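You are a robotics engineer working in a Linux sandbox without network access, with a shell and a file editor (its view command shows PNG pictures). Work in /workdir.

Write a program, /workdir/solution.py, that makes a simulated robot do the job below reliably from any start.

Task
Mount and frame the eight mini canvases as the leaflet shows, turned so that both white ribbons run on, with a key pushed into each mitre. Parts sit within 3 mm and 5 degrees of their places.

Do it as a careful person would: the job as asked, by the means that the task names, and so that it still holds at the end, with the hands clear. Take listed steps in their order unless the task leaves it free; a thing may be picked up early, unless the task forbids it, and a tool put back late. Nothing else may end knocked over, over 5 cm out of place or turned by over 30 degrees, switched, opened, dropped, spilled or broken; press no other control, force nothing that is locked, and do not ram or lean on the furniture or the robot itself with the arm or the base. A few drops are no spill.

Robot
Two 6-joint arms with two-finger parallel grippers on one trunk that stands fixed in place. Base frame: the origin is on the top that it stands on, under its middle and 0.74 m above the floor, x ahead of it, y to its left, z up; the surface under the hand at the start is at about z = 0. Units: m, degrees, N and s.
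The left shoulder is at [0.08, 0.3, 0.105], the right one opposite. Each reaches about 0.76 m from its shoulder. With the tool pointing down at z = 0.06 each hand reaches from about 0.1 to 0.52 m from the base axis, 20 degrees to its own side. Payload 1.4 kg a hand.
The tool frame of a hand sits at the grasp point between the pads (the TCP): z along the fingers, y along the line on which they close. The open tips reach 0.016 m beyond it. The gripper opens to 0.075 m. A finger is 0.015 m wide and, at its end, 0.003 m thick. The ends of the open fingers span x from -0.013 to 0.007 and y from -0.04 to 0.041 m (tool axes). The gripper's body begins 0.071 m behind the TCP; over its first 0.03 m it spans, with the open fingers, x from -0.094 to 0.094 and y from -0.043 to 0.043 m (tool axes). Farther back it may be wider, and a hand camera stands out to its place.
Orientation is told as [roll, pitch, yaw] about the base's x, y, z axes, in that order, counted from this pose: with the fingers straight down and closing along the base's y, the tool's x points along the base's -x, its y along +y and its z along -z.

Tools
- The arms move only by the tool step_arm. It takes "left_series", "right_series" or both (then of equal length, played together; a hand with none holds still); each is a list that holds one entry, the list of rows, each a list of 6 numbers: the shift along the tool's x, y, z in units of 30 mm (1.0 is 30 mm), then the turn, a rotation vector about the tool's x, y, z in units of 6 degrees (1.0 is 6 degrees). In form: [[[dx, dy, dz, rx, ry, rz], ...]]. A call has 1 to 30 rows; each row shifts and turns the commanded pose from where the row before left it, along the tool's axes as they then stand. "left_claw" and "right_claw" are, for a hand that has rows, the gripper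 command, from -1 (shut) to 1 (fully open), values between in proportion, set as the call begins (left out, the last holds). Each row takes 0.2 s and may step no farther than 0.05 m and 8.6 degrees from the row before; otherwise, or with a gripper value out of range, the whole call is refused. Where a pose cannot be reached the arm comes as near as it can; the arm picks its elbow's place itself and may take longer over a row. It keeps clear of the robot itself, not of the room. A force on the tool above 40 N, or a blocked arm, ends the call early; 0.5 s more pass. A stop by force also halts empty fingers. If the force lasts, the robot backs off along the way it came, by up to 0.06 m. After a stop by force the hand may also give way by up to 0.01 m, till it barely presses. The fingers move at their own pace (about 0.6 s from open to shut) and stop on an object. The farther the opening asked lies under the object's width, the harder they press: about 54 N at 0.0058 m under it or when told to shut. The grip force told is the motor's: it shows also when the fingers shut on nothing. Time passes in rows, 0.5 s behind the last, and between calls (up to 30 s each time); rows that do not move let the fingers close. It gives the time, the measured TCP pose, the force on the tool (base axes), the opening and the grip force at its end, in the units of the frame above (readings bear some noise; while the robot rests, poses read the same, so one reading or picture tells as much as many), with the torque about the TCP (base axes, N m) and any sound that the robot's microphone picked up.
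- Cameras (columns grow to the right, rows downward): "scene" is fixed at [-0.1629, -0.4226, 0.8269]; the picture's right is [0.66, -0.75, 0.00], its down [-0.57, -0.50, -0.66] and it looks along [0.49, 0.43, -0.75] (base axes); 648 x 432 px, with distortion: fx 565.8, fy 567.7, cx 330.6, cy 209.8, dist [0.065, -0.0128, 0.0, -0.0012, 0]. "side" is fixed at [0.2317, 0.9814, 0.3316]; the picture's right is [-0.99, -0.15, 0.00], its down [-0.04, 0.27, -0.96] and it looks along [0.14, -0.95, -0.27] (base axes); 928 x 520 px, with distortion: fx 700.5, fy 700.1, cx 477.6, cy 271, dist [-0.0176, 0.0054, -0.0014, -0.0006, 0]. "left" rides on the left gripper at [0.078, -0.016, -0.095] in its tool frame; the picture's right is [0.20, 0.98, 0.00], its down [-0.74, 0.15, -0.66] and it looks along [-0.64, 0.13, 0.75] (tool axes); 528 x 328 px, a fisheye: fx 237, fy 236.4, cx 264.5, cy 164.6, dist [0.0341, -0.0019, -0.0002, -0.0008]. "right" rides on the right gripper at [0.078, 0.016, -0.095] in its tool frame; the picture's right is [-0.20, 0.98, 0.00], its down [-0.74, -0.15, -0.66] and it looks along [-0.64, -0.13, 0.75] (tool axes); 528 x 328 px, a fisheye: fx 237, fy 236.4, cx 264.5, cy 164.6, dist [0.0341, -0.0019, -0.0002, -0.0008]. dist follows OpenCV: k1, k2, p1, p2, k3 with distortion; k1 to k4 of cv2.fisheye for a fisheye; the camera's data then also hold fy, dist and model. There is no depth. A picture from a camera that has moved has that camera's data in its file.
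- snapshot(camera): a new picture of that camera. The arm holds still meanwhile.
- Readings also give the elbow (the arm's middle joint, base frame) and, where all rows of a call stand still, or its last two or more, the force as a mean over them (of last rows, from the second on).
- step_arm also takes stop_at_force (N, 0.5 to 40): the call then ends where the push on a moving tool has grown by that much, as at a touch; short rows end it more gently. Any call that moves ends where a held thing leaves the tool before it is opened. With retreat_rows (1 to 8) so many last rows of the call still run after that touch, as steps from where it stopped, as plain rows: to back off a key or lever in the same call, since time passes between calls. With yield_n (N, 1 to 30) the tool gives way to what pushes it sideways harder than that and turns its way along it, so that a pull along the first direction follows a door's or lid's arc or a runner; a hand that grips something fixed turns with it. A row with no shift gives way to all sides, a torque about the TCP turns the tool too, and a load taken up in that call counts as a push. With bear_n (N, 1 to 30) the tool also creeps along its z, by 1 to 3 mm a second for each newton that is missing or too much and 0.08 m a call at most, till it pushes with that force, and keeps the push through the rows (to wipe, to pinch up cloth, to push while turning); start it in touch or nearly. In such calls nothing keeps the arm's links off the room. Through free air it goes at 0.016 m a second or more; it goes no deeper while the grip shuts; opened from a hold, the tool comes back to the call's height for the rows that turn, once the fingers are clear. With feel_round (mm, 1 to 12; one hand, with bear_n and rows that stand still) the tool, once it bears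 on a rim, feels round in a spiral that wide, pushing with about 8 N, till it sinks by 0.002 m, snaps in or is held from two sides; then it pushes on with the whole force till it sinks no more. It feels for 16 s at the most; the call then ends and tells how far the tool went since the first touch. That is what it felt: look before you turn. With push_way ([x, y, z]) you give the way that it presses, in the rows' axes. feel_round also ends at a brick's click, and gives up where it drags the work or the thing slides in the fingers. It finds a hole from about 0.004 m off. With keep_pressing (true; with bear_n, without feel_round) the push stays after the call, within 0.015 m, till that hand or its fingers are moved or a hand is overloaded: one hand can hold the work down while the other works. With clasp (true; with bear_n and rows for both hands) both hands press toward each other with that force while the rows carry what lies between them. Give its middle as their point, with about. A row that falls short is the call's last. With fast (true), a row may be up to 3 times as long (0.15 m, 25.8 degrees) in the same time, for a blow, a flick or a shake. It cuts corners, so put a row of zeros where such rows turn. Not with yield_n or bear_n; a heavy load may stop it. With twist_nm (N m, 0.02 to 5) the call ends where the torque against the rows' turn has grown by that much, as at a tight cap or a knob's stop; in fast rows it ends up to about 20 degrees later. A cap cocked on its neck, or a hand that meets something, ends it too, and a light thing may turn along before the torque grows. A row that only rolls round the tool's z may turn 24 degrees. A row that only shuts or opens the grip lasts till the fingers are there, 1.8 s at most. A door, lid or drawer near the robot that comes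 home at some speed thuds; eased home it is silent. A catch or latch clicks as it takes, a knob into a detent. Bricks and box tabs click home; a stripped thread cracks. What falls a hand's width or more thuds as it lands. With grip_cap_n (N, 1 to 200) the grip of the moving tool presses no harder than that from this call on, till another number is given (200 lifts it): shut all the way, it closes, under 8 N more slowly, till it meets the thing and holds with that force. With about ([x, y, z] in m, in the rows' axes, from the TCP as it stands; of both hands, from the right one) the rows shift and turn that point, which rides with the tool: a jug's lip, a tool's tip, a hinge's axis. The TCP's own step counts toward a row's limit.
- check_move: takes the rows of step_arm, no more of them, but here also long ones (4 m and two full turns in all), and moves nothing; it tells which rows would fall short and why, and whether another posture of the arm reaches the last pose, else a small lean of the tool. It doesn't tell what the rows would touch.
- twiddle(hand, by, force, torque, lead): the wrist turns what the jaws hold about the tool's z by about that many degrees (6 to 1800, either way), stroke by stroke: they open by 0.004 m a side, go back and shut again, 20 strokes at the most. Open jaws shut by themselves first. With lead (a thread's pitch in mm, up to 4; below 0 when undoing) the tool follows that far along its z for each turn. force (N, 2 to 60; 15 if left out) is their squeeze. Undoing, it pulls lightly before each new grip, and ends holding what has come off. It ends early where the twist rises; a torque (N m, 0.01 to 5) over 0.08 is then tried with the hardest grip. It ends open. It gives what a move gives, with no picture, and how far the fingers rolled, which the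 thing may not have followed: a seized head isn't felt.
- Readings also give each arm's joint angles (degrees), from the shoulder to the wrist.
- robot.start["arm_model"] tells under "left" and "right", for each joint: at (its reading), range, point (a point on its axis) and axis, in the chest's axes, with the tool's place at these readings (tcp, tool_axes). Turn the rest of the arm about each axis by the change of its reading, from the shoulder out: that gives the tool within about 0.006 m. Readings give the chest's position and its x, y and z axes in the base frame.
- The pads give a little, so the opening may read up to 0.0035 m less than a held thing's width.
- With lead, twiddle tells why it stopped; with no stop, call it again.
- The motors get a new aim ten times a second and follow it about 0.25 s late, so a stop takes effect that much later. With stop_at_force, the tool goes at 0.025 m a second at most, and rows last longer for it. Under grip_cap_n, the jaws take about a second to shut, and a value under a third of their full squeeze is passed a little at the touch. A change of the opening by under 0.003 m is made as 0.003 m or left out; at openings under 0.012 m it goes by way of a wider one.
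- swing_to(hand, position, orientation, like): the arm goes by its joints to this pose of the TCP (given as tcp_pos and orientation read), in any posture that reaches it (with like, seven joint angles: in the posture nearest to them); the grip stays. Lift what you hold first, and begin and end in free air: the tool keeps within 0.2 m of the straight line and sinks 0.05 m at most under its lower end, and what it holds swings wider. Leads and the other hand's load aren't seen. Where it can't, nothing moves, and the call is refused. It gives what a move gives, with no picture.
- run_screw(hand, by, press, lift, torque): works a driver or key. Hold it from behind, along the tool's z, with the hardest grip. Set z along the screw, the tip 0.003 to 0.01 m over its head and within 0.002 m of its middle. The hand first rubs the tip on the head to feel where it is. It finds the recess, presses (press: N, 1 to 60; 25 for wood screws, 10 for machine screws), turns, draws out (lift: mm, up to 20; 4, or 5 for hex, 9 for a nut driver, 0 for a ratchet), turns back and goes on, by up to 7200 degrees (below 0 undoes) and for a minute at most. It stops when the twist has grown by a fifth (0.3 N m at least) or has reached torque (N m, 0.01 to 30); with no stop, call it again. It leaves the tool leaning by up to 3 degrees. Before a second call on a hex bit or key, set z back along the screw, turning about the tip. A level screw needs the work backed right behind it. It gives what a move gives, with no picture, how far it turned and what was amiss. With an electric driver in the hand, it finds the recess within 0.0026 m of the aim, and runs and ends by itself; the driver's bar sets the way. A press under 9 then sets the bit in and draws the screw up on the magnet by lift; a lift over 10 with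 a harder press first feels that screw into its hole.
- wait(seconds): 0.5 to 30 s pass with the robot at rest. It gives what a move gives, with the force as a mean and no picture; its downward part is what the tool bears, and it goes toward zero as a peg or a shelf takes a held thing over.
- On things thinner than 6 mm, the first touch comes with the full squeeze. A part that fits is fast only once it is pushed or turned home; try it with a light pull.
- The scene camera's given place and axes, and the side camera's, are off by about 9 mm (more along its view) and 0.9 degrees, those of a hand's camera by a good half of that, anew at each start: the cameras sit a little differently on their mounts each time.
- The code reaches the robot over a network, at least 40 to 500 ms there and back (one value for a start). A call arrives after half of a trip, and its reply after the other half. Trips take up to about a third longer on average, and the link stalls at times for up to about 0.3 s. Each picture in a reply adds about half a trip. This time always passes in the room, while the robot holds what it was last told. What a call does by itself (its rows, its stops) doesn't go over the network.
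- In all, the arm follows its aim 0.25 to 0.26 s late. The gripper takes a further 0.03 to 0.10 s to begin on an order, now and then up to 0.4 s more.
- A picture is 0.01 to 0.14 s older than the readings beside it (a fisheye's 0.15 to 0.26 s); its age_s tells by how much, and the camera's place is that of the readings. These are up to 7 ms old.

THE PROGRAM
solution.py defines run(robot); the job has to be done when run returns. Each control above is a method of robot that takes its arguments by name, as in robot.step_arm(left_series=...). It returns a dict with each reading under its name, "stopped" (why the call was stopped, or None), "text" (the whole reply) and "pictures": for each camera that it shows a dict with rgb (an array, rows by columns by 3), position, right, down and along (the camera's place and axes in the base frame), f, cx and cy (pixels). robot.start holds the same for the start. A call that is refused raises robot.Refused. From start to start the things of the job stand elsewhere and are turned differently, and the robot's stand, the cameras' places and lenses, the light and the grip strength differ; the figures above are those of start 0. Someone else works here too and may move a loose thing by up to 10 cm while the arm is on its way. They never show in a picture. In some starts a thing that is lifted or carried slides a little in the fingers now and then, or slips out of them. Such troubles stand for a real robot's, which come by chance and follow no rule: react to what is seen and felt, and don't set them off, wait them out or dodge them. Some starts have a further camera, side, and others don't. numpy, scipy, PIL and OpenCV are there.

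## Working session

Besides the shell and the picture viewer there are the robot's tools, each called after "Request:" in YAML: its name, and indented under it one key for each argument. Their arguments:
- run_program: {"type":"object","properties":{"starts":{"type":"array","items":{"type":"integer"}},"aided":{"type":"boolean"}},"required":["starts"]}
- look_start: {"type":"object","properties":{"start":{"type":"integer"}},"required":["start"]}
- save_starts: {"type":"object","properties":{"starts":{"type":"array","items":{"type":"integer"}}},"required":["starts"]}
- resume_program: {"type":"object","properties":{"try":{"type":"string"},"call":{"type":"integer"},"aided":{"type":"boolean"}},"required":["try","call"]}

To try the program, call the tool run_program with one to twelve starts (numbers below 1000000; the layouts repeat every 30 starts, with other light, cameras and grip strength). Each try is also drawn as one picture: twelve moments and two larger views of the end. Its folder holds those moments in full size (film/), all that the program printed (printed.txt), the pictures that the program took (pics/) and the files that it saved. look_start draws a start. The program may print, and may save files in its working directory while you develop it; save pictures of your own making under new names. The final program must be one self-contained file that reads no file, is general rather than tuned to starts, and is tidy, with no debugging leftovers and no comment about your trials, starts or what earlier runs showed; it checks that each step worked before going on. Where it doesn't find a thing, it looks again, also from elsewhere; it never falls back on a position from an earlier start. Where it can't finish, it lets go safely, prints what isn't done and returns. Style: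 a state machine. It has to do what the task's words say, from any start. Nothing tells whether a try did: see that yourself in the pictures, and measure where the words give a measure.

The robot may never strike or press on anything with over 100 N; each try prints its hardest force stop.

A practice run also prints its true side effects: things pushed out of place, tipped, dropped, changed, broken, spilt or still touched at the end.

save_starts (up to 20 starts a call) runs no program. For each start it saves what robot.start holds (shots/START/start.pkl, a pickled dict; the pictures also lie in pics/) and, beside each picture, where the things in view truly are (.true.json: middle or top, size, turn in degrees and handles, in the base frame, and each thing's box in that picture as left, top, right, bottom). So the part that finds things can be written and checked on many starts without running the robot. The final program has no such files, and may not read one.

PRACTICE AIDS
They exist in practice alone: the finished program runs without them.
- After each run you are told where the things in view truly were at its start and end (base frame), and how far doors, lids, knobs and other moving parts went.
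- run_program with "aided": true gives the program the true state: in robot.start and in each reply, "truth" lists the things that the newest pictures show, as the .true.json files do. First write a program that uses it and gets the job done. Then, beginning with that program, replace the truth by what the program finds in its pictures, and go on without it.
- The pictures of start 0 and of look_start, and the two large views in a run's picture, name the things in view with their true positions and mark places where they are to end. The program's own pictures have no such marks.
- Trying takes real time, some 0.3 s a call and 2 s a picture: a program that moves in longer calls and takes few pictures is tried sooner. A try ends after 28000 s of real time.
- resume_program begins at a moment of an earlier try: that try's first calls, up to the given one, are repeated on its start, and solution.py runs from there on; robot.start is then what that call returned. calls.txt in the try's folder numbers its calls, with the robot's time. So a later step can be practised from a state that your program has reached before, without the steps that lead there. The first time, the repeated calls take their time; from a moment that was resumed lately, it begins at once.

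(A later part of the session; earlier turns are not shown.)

View /workdir/v/a.png

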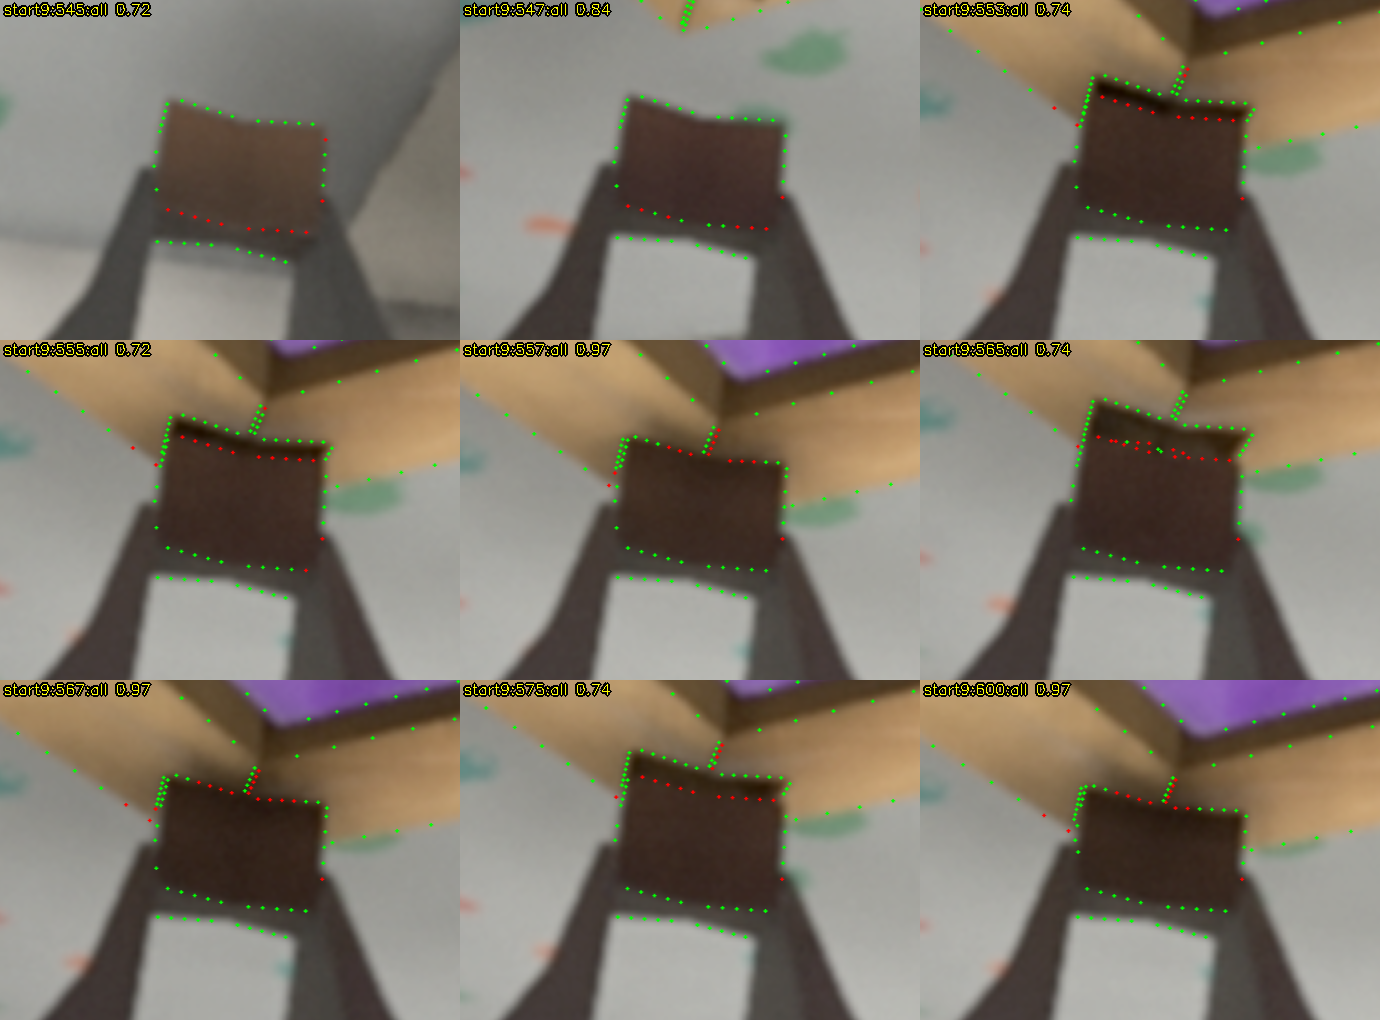

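```bash
cd /workdir && wc -l src/* && cat src/a_geometry.py src/b_kinematics.py src/c_vision.py
```

```text
   110 src/a_geometry.py
    76 src/b_kinematics.py
   365 src/c_vision.py
   138 src/d_shapes.py
   192 src/e_arm.py
    75 src/f_belief.py
   121 src/g_scene.py
   283 src/h_planner.py
   109 src/i_hands.py
   203 src/j_views.py
   182 src/k_finder.py
   422 src/l_job.py
  2276 total
import collections
import contextlib
import functools
import itertools

import cv2
import numpy as np
from scipy.linalg import block_diag
from scipy.spatial import ConvexHull
from scipy.spatial.transform import Rotation

MM = 1e-3
DEG = np.pi / 180


# --------------------------------------------------------------------------------------
# Rigid motions (4 x 4 matrices)
# --------------------------------------------------------------------------------------

def pose(position=(0, 0, 0), rotation=None):
    T = np.eye(4)
    T[:3, 3] = position
    if rotation is not None:
        T[:3, :3] = rotation
    return T


def turn(axis, angle):
    """A turn about the x (0), y (1) or z (2) axis; an array of angles gives an array of turns."""
    T = np.zeros(np.shape(angle) + (4, 4))
    i, j = (axis + 1) % 3, (axis + 2) % 3
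    T[..., axis, axis] = T[..., 3, 3] = 1
    T[..., i, i] = T[..., j, j] = np.cos(angle)
    T[..., j, i] = np.sin(angle)
    T[..., i, j] = -T[..., j, i]
    return T


def shift(x=0.0, y=0.0, z=0.0):
    return pose((x, y, z))


def flat(x, y, yaw, z=0.0):
    """A level pose."""
    return shift(x, y, z) @ turn(2, yaw)


def inv(T):
    return pose(-T[:3, :3].T @ T[:3, 3], T[:3, :3].T)


def apply(T, points):
    """Moves points by a pose, or by each of an array of poses."""
    return np.asarray(points) @ T[..., :3, :3].swapaxes(-1, -2) + (T[:, None, :3, 3] if T.ndim > 2 else T[:3, 3])


def from_vector(v):
    """A pose from a shift and a rotation vector."""
    return pose(v[:3], cv2.Rodrigues(np.array(v[3:6], float))[0])


def from_vectors(shifts, turns):
    """Poses from arrays of shifts and of rotation vectors."""
    T = np.tile(np.eye(4), (len(shifts), 1, 1))
    T[:, :3, 3], T[:, :3, :3] = shifts, Rotation.from_rotvec(turns).as_matrix()
    return T


def to_vector(T):
    return np.r_[T[:3, 3], Rotation.from_matrix(T[:3, :3]).as_rotvec()]


def yaw_of(T):
    return np.arctan2(T[1, 0] - T[0, 1], T[0, 0] + T[1, 1])


def tilt_of(T):
    return np.arccos(np.clip(T[2, 2], -1, 1))


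def wrap(angle, period=2 * np.pi):
    return (angle + period / 2) % period - period / 2


def unit(v):
    return v / (np.linalg.norm(v, axis=-1, keepdims=True) + 1e-12)


def cross_matrix(v):
    return np.array([[0, -v[2], v[1]], [v[2], 0, -v[0]], [-v[1], v[0], 0]])


def carry_over(T):
    """Takes a small motion, told in the frame T, to the frame that T is given in."""
    A = np.zeros((6, 6))
    A[:3, :3] = A[3:, 3:] = T[:3, :3]
    A[:3, 3:] = cross_matrix(T[:3, 3]) @ T[:3, :3]
    return A


def spread(shifts_mm, turns_deg):
    """The covariance of a small motion with these standard deviations."""
    return np.diag(np.r_[np.broadcast_to(shifts_mm, 3) * MM, np.broadcast_to(turns_deg, 3) * DEG] ** 2)


def orthonormal(M):
    U, _, Vt = np.linalg.svd(M)
    return U @ Vt


# --------------------------------------------------------------------------------------
# The arms' kinematics. `side` is +1 for the left arm and -1 for the right one
# --------------------------------------------------------------------------------------

DOWN = turn(1, np.pi)  # the tool's axes at roll = pitch = yaw = 0
UPPER_ARM, FOREARM, FOREARM_DROP, WRIST = 0.264, 0.245, 0.06, 0.074
WRIST_TO_TOOL = np.array([0.044, 0.0, 0.1663])
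JOINT_AXES = (2, 1, 1, 1, 0, 2)
JOINT_STEPS = ((0, 0, 0), (0.02, 0, 0), (0, 0, UPPER_ARM), (-FOREARM_DROP, 0, FOREARM), (0, 0, WRIST), (0, 0, 0))
JOINT_LOW = np.array([-148, -88, 2, -88, 2, -118]) * DEG
JOINT_HIGH = np.array([173, 118, 175, 88, 178, 118]) * DEG


def shoulder(side):
    return np.array([0.06, 0.3 * side, 0.105])


def joint_signs(side):
    return np.array([-side, 1, 1, 1, -side, -side])


def links(q, side):
    """The frames of the six joints and of the tool, for joint angles of shape (..., 6)."""
    angles = (q - (0, 0, 0, 0, np.pi / 2, 0)) * joint_signs(side)
    T, frames = pose(shoulder(side)), []
    for j in range(6):
        T = T @ pose(JOINT_STEPS[j]) @ turn(JOINT_AXES[j], angles[..., j])
        frames.append(T)
    return frames + [T @ pose(WRIST_TO_TOOL)]


def forward(q, side):
    return links(q, side)[-1]


def backward(T, side):
    """Joint angles for tool poses of shape (..., 4, 4); NaN where the arm is too short."""
    R = T[..., :3, :3]
    wrist = T[..., :3, 3] - R @ WRIST_TO_TOOL - shoulder(side)
    heading = np.arctan2(wrist[..., 1], wrist[..., 0])
    M = turn(2, -heading)[..., :3, :3] @ R
    lean = -np.arcsin(np.clip(M[..., 1, 2], -1, 1))
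    pitch = np.arctan2(M[..., 0, 2], M[..., 2, 2]) % (2 * np.pi)
    rest = (turn(0, -lean) @ turn(1, -pitch))[..., :3, :3] @ M
    roll = np.arctan2(rest[..., 1, 0], rest[..., 0, 0])
    out = np.hypot(wrist[..., 0], wrist[..., 1]) - JOINT_STEPS[1][0] - WRIST * np.sin(pitch)
    up = wrist[..., 2] - WRIST * np.cos(pitch)
    lower = np.hypot(FOREARM, FOREARM_DROP)
    cosine = (out ** 2 + up ** 2 - UPPER_ARM ** 2 - lower ** 2) / (2 * UPPER_ARM * lower)
    bend = np.arccos(np.where(abs(cosine) < 1, cosine, np.nan))
    lift = np.arctan2(out, up) - np.arctan2(lower * np.sin(bend), UPPER_ARM + lower * np.cos(bend))
    elbow = bend + np.arctan2(FOREARM_DROP, FOREARM)
    return np.stack([-side * heading, lift, elbow, pitch - lift - elbow, np.pi / 2 - side * lean, -side * roll], -1)


def jacobian(q, side, point=None):
    """How a point of the hand (the TCP if none is given) shifts and turns with each joint."""
    frames = links(q, side)
    point = frames[-1][:3, 3] if point is None else point
    axes = np.array([f[:3, a] for f, a in zip(frames, JOINT_AXES)]) * joint_signs(side)[:, None]
    return np.hstack([np.cross(axes, point - np.array([f[:3, 3] for f in frames[:6]])), axes]).T


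def weight_torques(q, side):
    """Roughly what the arm's own weight puts on each joint (N m)."""
    frames = links(q, side)
    masses = ((1, (0, 0, 0.13), 1.2), (2, (-0.05, 0, 0.12), 1.0), (4, (0, 0, 0), 0.85), (6, (-0.035, 0, -0.09), 0.8))
    torques = np.zeros(np.shape(q))
    for link, centre, mass in masses:
        centre = frames[link][..., :3, :3] @ np.array(centre) + frames[link][..., :3, 3]
        for j in range(1, min(link, 5) + 1):
            lever, axis = centre - frames[j][..., :3, 3], frames[j][..., :3, JOINT_AXES[j]]
            torques[..., j] += 9.81 * mass * (lever[..., 0] * axis[..., 1] - lever[..., 1] * axis[..., 0])
    return torques * joint_signs(side)


# --------------------------------------------------------------------------------------
# Pictures, and fitting solid models to their edges
# --------------------------------------------------------------------------------------

MATERIALS = {  # rough colours of upward and of upright faces
    "table": ((125, 130, 130), (125, 130, 130)),
    "finger": ((42, 42, 40), (42, 42, 40)),
    "board": ((58, 58, 56), (25, 25, 25)),
    "pale": ((222, 195, 140), (145, 118, 75)),
    "dowel": ((95, 70, 55), (45, 30, 22)),
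    "bar": ((185, 140, 80), (105, 75, 38)),
    "hole": ((70, 48, 22), (70, 48, 22)),
    "key": ((85, 65, 55), (40, 31, 27)),
    "purple": ((105, 55, 160), (62, 30, 98)),
    "blue": ((40, 90, 195), (20, 48, 115)),
    "teal": ((30, 135, 145), (14, 78, 85)),
    "green": ((65, 155, 60), (36, 90, 32)),
    "pink": ((215, 110, 165), (135, 65, 100)),
    "red": ((185, 42, 42), (110, 22, 24)),
    "orange": ((225, 120, 45), (135, 68, 22)),
    "yellow": ((215, 195, 28), (130, 115, 14)),
}
GLARE = 0.8  # how far blur carries the bright side over an edge (pixels at full contrast)
CHROMA = 1.0  # the extra weight of hue over brightness when edges are compared


class Picture:
    """One picture with its lens. `pose` is where the camera is taken to be."""

    def __init__(self, data):
        self.rgb = np.asarray(data["rgb"], np.float32)
        axes = np.array([data["right"], data["down"], data["along"]], float).T
        self.pose = pose(data["position"], orthonormal(axes))
        self.focal = np.array([data["f"], data.get("fy", data["f"])], float)
        self.centre = np.array([data["cx"], data["cy"]], float)
        self.dist = np.array(data.get("dist", np.zeros(5)), float)
        self.fisheye = data.get("model") == "fisheye"
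        self.size = np.array(self.rgb.shape[1::-1])
        self.slopes = {}

    def project(self, points):
        """Pixels of points in the camera's axes."""
        x, y, z, k = points[..., 0], points[..., 1], points[..., 2], self.dist
        if self.fisheye:
            r = np.hypot(x, y) + 1e-12
            t = np.arctan2(r, z)
            s = np.minimum(t * t, 2.5)
            m = t * (1 + s * (k[0] + s * (k[1] + s * (k[2] + s * k[3])))) / r
            return np.stack([x * m, y * m], -1) * self.focal + self.centre
        z = np.maximum(z, 1e-6)
        x, y = np.clip(x / z, -1.8, 1.8), np.clip(y / z, -1.8, 1.8)
        s = x * x + y * y
        m = 1 + np.minimum(s, 2) * (k[0] + np.minimum(s, 2) * (k[1] + s * k[4]))
        u = x * m + 2 * k[2] * x * y + k[3] * (s + 2 * x * x)
        v = y * m + 2 * k[3] * x * y + k[2] * (s + 2 * y * y)
        return np.stack([u, v], -1) * self.focal + self.centre

    def rays(self, pixels):
        """Unit rays, in the camera's axes, through pixels."""
        n, k = (np.asarray(pixels, float) - self.centre) / self.focal, self.dist
        if self.fisheye:
            t = r = np.linalg.norm(n, axis=-1, keepdims=True) + 1e-12
            for _ in range(4):
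                s = np.minimum(t * t, 2.5)
                t = r / (1 + s * (k[0] + s * (k[1] + s * (k[2] + s * k[3]))))
            return np.concatenate([n * np.sin(t) / r, np.cos(t)], -1)
        rays = np.concatenate([n, np.ones_like(n[..., :1])], -1)
        for _ in range(6):
            rays[..., :2] -= (self.project(rays) - self.centre) / self.focal - n
        return unit(rays)

    def pixels(self, points):
        """Pixels of points in the base frame."""
        return self.project(apply(inv(self.pose), points))

    def inside(self, pixels, margin=3):
        ok = ((pixels >= margin) & (pixels <= self.size - 1 - margin)).all(-1)
        if self.fisheye:
            ok &= np.linalg.norm(pixels - self.centre, axis=-1) < self.size[0] / 2 - 6 - margin
        return ok

    def sample(self, pixels, image=None):
        """Colours at an array (rows, columns, 2) of pixels."""
        pixels = pixels.astype(np.float32)
        return cv2.remap(self.rgb if image is None else image, pixels[..., 0], pixels[..., 1],
                         cv2.INTER_LINEAR, borderMode=cv2.BORDER_REPLICATE)

    def lookup(self, pixels, image):
        """The image's values at the nearest pixels; those outside it take its border's."""
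        columns, rows = (np.clip(pixels[..., i] + 0.5, 0, self.size[i] - 1).astype(int) for i in (0, 1))
        return image[rows, columns]

    def lattice(self, step):
        """The middles of squares of step by step pixels."""
        return np.stack(np.meshgrid(*(np.arange(0, n, step) + (step - 1) / 2 for n in self.size)), -1)

    def slope(self, blur):
        """The colours' gradients along columns and rows."""
        if blur not in self.slopes:
            soft = cv2.GaussianBlur(self.rgb, (0, 0), blur)
            self.slopes[blur] = [cv2.Sobel(soft, -1, a, 1 - a, ksize=1) * (1.25 * blur) for a in (1, 0)]
        return self.slopes[blur]


class Convex:
    """A convex solid of one material."""

    def __init__(self, corners, material):
        self.corners = corners = np.array(corners, float)
        planes = np.unique(ConvexHull(corners).equations.round(7), axis=0)
        self.normals, self.offsets = planes[:, :3], planes[:, 3]
        self.middle = (corners.min(0) + corners.max(0)) / 2
        self.radius = np.linalg.norm(corners - self.middle, axis=1).max()
        self.top, self.side = np.array(MATERIALS[material], np.float32)

    def hit(self, origin, rays):
        """Which rays meet the solid, how far away, and the normals there."""
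        rate = rays @ self.normals.T
        depth = -(self.normals @ origin + self.offsets) / np.where(rate == 0, 1e-12, rate)
        entering = np.where(rate < 0, depth, -np.inf)
        enter, leave = entering.max(1), np.where(rate < 0, np.inf, depth).min(1)
        met = (enter < leave) & (enter > 0)
        return met, enter[met], self.normals[entering[met].argmax(1)]


class Shape:
    """Convex solids, and points with directions along the edges that pictures can show.

    `landmarks` are those of the points without which a match would be ambiguous.
    """

    def __init__(self):
        self.solids = []
        self.bounds = np.zeros((0, 4))
        self.points = np.zeros((0, 3))
        self.tangents = np.zeros((0, 3))
        self.landmarks = []

    def solid(self, corners, material):
        solid = Convex(corners, material)
        self.solids.append(solid)
        self.bounds = np.vstack([self.bounds, np.r_[solid.middle, solid.radius]])

    def edge(self, a, b, spacing):
        a, b = np.array(a, float), np.array(b, float)
        n = max(1, int(round(np.linalg.norm(b - a) / spacing)))
        self.points = np.vstack([self.points, a + np.outer((np.arange(n) + 1) / (n + 1), b - a)])
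        self.tangents = np.vstack([self.tangents, np.tile(unit(b - a), (n, 1))])

    def ring(self, outline, z, spacing):
        for a, b in zip(outline, np.roll(outline, -1, 0)):
            self.edge((*a, z), (*b, z), spacing)

    def uprights(self, outline, bottom, top, spacing):
        for corner in outline:
            self.edge((*corner, bottom), (*corner, top), spacing)

    def prism(self, outline, bottom, top, material, spacing=None):
        """An upright convex prism; with a spacing, its edges are looked for."""
        self.solid([(*c, z) for c in outline for z in (bottom, top)], material)
        if spacing:
            self.ring(outline, bottom, spacing)
            self.ring(outline, top, spacing)
            self.uprights(outline, bottom, top, spacing)


@functools.cache
def skin(shape, count, margin=0.0):
    """The corners of a shape's hull, and points spread over it, each with its normal times its area."""
    corners = np.vstack([solid.corners for solid in shape.solids])
    corners = corners[ConvexHull(corners).vertices]
    corners = corners + margin * np.sign(corners - (corners.min(0) + corners.max(0)) / 2)
    hull = ConvexHull(corners)
    faces = corners[hull.simplices]
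    areas = np.linalg.norm(np.cross(faces[:, 1] - faces[:, 0], faces[:, 2] - faces[:, 0]), axis=1) / 2
    chosen = np.searchsorted(np.cumsum(areas), (np.arange(count) + 0.5) / count * areas.sum())
    u, v = (np.outer(np.arange(count), (0.7548777, 0.5698403)) % 1).T
    shares = np.stack([1 - np.sqrt(u), np.sqrt(u) * (1 - v), np.sqrt(u) * v], 1)
    return corners, np.einsum("nk,nkc->nc", shares, faces[chosen]), hull.equations[chosen, :3] * areas.sum() / count


def rectangle(half_x, half_y, x=0.0, y=0.0):
    return np.array([(1, 1), (-1, 1), (-1, -1), (1, -1)]) * (half_x, half_y) + (x, y)


def circle(radius, x=0.0, y=0.0, corners=12):
    a = np.arange(corners) * 2 * np.pi / corners
    return np.stack([x + radius * np.cos(a), y + radius * np.sin(a)], 1)


def look_along(camera, rays, things):
    """Casts rays (camera's axes) at (shape, pose) things. Gives depths and expected colours."""
    depth = np.full(len(rays), np.inf)
    colours = np.tile(np.array(MATERIALS["table"][0], np.float32), (len(rays), 1))
    if not len(rays):
        return depth, colours
    rays = rays @ camera[:3, :3].T
    axis = unit(rays.mean(0))
    cone = np.arccos(np.clip((rays @ axis).min(), -1, 1))
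    for shape, T in things:
        middles = apply(T, shape.bounds[:, :3]) - camera[:3, 3]
        ratio = shape.bounds[:, 3] / np.linalg.norm(middles, axis=1)
        spans, middles = np.where(ratio < 1, np.arcsin(np.minimum(ratio, 1)), np.pi), unit(middles)
        origin = (camera[:3, 3] - T[:3, 3]) @ T[:3, :3]
        for i in np.flatnonzero(np.arccos(np.clip(middles @ axis, -1, 1)) < cone + spans):
            index, solid = np.flatnonzero(rays @ middles[i] > np.cos(spans[i])), shape.solids[i]
            if len(index):
                met, far, normals = solid.hit(origin, rays[index] @ T[:3, :3])
                nearer = far < depth[index[met]]
                index, up = index[met][nearer], np.clip(normals[nearer] @ T[2, :3], 0, 1)[:, None] ** 2
                depth[index] = far[nearer]
                colours[index] = up * solid.top + (1 - up) * solid.side
    return depth, colours


PROFILE = np.arange(-3.25, 3.3, 0.5)


class Outline:
    """The edges of a shape that should show in a picture, each with its step in colour."""

    def __init__(self, picture, shape, T, others):
        seen = inv(picture.pose) @ T
        points, tangents = apply(seen, shape.points), shape.tangents @ seen[:3, :3].T
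        pixels = picture.project(points)
        along = picture.project(points + 1e-4 * tangents) - pixels
        things = [(shape, T)] + list(others)
        distance = np.linalg.norm(points, axis=1)
        length = np.linalg.norm(along, axis=1) / 1e-4 * distance
        keep = np.flatnonzero(picture.inside(pixels) & (length > 0.25 * picture.focal[0]) & (points[:, 2] > 0))
        depth, _ = look_along(picture.pose, unit(points[keep]), things)
        keep = keep[depth > distance[keep] - 0.6 * MM]
        normals = unit(along[keep])[:, ::-1] * (1, -1)
        across = pixels[keep, None] + PROFILE[:, None] * normals[:, None]
        _, colours = look_along(picture.pose, picture.rays(across.reshape(-1, 2)), things)
        colours = colours.reshape(len(keep), len(PROFILE), 3)
        middle = len(PROFILE) // 2
        step = colours[:, middle] - colours[:, middle - 1]
        hue = unit(step + CHROMA * (step - step.mean(1, keepdims=True)))
        steps = np.einsum("npc,nc->np", np.diff(colours, axis=1), hue)
        fine = np.linspace(-2, 2, 41)
        blurred = steps @ np.exp(-0.5 * ((PROFILE[1:, None] - 0.25 - fine) / 1.15) ** 2)
        bias = fine[blurred.argmax(1)]
        good = (np.linalg.norm(step, axis=1) > 12) & (abs(bias) < 1.5) & (blurred.max(1) > 10)
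        self.picture, self.index = picture, keep[good]
        self.points, self.landmarks = shape.points[self.index], np.isin(self.index, shape.landmarks)
        self.normals, self.hue, self.bias = normals[good], hue[good], bias[good]
        self.strength = blurred.max(1)[good]
        self.noise = 0.35 + 0.6 * abs(self.bias) + 6 / self.strength

    def place(self, T):
        """The edges' pixels with the shape at T, and their rates (6, edges, 2) under small motions."""
        seen = inv(self.picture.pose) @ T
        moved = apply(seen, self.points) + 1e-5 * np.vstack([np.zeros(3), seen[:3, :3].T])[:, None]
        pixels = self.picture.project(moved)
        rates = (pixels[1:] - pixels[0]) / 1e-5
        turns = np.cross(self.points.T[:, :, None], rates, axis=0)
        return pixels[0], np.concatenate([rates, turns])

    def scores(self, pixels, blur):
        """How well the picture shows each edge at (trials, edges, 2) pixels, from about 0 to 1."""
        dx, dy = (self.picture.sample(pixels, g) for g in self.picture.slope(blur))
        weights = (self.hue / (0.6 * self.strength + 5)[:, None]).astype(np.float32)
        step = np.einsum("tnc,nc->tn", dx, weights * self.normals[:, :1].astype(np.float32))
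        step += np.einsum("tnc,nc->tn", dy, weights * self.normals[:, 1:].astype(np.float32))
        return np.clip(step, -0.3, 1)

    def search(self, pixels, reach):
        """The offset of the best edge near each pixel, and whether there is one."""
        offsets = np.arange(-reach - 2, reach + 2.1, 0.5)
        across = pixels[:, None] + offsets[:, None] * self.normals[:, None]
        aside = self.normals[:, None, ::-1] * (1, -1)
        colours = sum(self.picture.sample(across + s * aside) for s in (-1, 0, 1)) / 3
        values = np.einsum("npc,nc->np", colours, self.hue)
        rise = (values[:, 3:] + values[:, 2:-1] - values[:, 1:-2] - values[:, :-3]) * 1.3
        places = offsets[2:-3] + 0.25
        left, mid, right = rise[:, :-2], rise[:, 1:-1], rise[:, 2:]
        worth = np.minimum(mid / self.strength[:, None], 0.8)
        worth *= np.exp(-0.5 * ((places - self.bias[:, None]) / reach) ** 2)
        worth[(mid < left) | (mid < right)] = -1
        rows, best = np.arange(len(pixels)), worth.argmax(1)
        left, mid, right = left[rows, best], mid[rows, best], right[rows, best]
        fraction = np.clip((left - right) / np.minimum(left - 2 * mid + right, -1e-6), -1, 1)
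        found = (worth[rows, best] > 0) & (mid > np.maximum(5, 0.2 * self.strength))
        before, after = (np.einsum("nc,nc->n", colours[rows, best + i], abs(self.hue)) + 1 for i in (0, 5))
        contrast = abs(after - before) / (after + before) * self.hue.sum(1) / abs(self.hue).sum(1)
        return places[best] + 0.25 * fraction - self.bias + GLARE * contrast, found


class Fit:
    """Brings shapes onto a picture's edges.

    `bodies` are (shape, guessed pose) pairs and `covariance` is that of their small motions,
    each in its own axes. `others` only hide things. `motion` is the result, `shares` tell
    how much of each outline was found and `counts` how many edge points that is.
    """

    def __init__(self, picture, bodies, covariance, others=()):
        self.picture, self.bodies, self.others = picture, bodies, list(others)
        self.covariance = covariance
        self.motion = np.zeros(6 * len(bodies))
        self.information = np.zeros_like(covariance)
        self.shares, self.counts = np.zeros(len(bodies)), np.zeros(len(bodies), int)
        self.errors = {}
        self.trace()
        if self.outlines:
            self.seek()
            for reaches in ((4, 2.5), (1.5, 1.5)):
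                self.trace()
                for reach in reaches:
                    self.refine(reach)

    def pose(self, i=0):
        return self.bodies[i][1] @ from_vector(self.motion[6 * i:6 * i + 6])

    def trace(self):
        placed = [(shape, self.pose(i)) for i, (shape, _) in enumerate(self.bodies)]
        outlines = {i: Outline(self.picture, *body, placed[:i] + placed[i + 1:] + self.others)
                    for i, body in enumerate(placed)}
        self.outlines = {i: outline for i, outline in outlines.items() if len(outline.points) >= 5}

    def seek(self):
        """Where the guess may be many pixels off, tries random motions, from coarse to fine."""
        placed = {i: outline.place(self.pose(i)) for i, outline in self.outlines.items()}
        values, axes = np.linalg.eigh(self.covariance)
        root = axes * np.sqrt(np.maximum(values, 0))
        rates = {i: np.einsum("kj,knc->jnc", root[6 * i:6 * i + 6], placed[i][1]) for i in placed}
        width = np.sqrt(np.median(np.concatenate([(r ** 2).sum((0, 2)) for r in rates.values()])))
        total = sum(len(outline.points) for outline in self.outlines.values())
        chance, best, scale = np.random.default_rng(0), np.zeros((1, len(root))), 1.2
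        while width * scale > 1.6:
            blur = min((1.5, 2.5, 4, 6), key=lambda b: abs(b - 0.4 * width * scale))
            n = int(np.clip(60 * width * scale, 200, 1200))
            trials = best[chance.integers(len(best), size=n)] + scale * chance.normal(size=(n, len(root)))
            trials[:len(best)] = best
            scores = sum(outline.scores(placed[i][0] + np.tensordot(trials, rates[i], 1), blur).sum(1)
                         for i, outline in self.outlines.items()) / total
            best, scale = trials[np.argsort(-scores)[:5]], 0.42 * scale
        self.motion = root @ best[0]

    def refine(self, reach):
        edges = {}
        for i, outline in self.outlines.items():
            pixels, rates = outline.place(self.pose(i))
            offsets, found = outline.search(pixels, reach)
            slopes = np.einsum("knc,nc->nk", rates, outline.normals)
            edges[i] = offsets + slopes @ self.motion[6 * i:6 * i + 6], slopes, found
        for scale in (reach, reach / 1.5, reach / 2):
            self.information, pull = np.zeros_like(self.covariance), np.zeros_like(self.motion)
            for i, (targets, slopes, found) in edges.items():
                block = slice(6 * i, 6 * i + 6)
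                misses = targets - slopes @ self.motion[block]
                weights = 0.5 * found / self.outlines[i].noise ** 2 / (1 + (misses / (0.7 * scale)) ** 2) ** 2
                self.information[block, block] = slopes.T @ (slopes * weights[:, None])
                pull[block] = slopes.T @ (weights * targets)
            identity = np.eye(len(pull))
            self.motion = np.linalg.solve(self.covariance @ self.information + identity, self.covariance @ pull)
        self.shares[:], self.counts[:] = 0, 0
        for i, (targets, slopes, found) in edges.items():
            self.errors[i] = np.where(found, targets - slopes @ self.motion[6 * i:6 * i + 6], 9.0)
            matched, landmarks = abs(self.errors[i]) < 1.0, self.outlines[i].landmarks
            self.counts[i] = matched.sum()
            self.shares[i] = min(matched.mean(), 1.4 * matched[landmarks].mean() if landmarks.sum() > 5 else 1)
```

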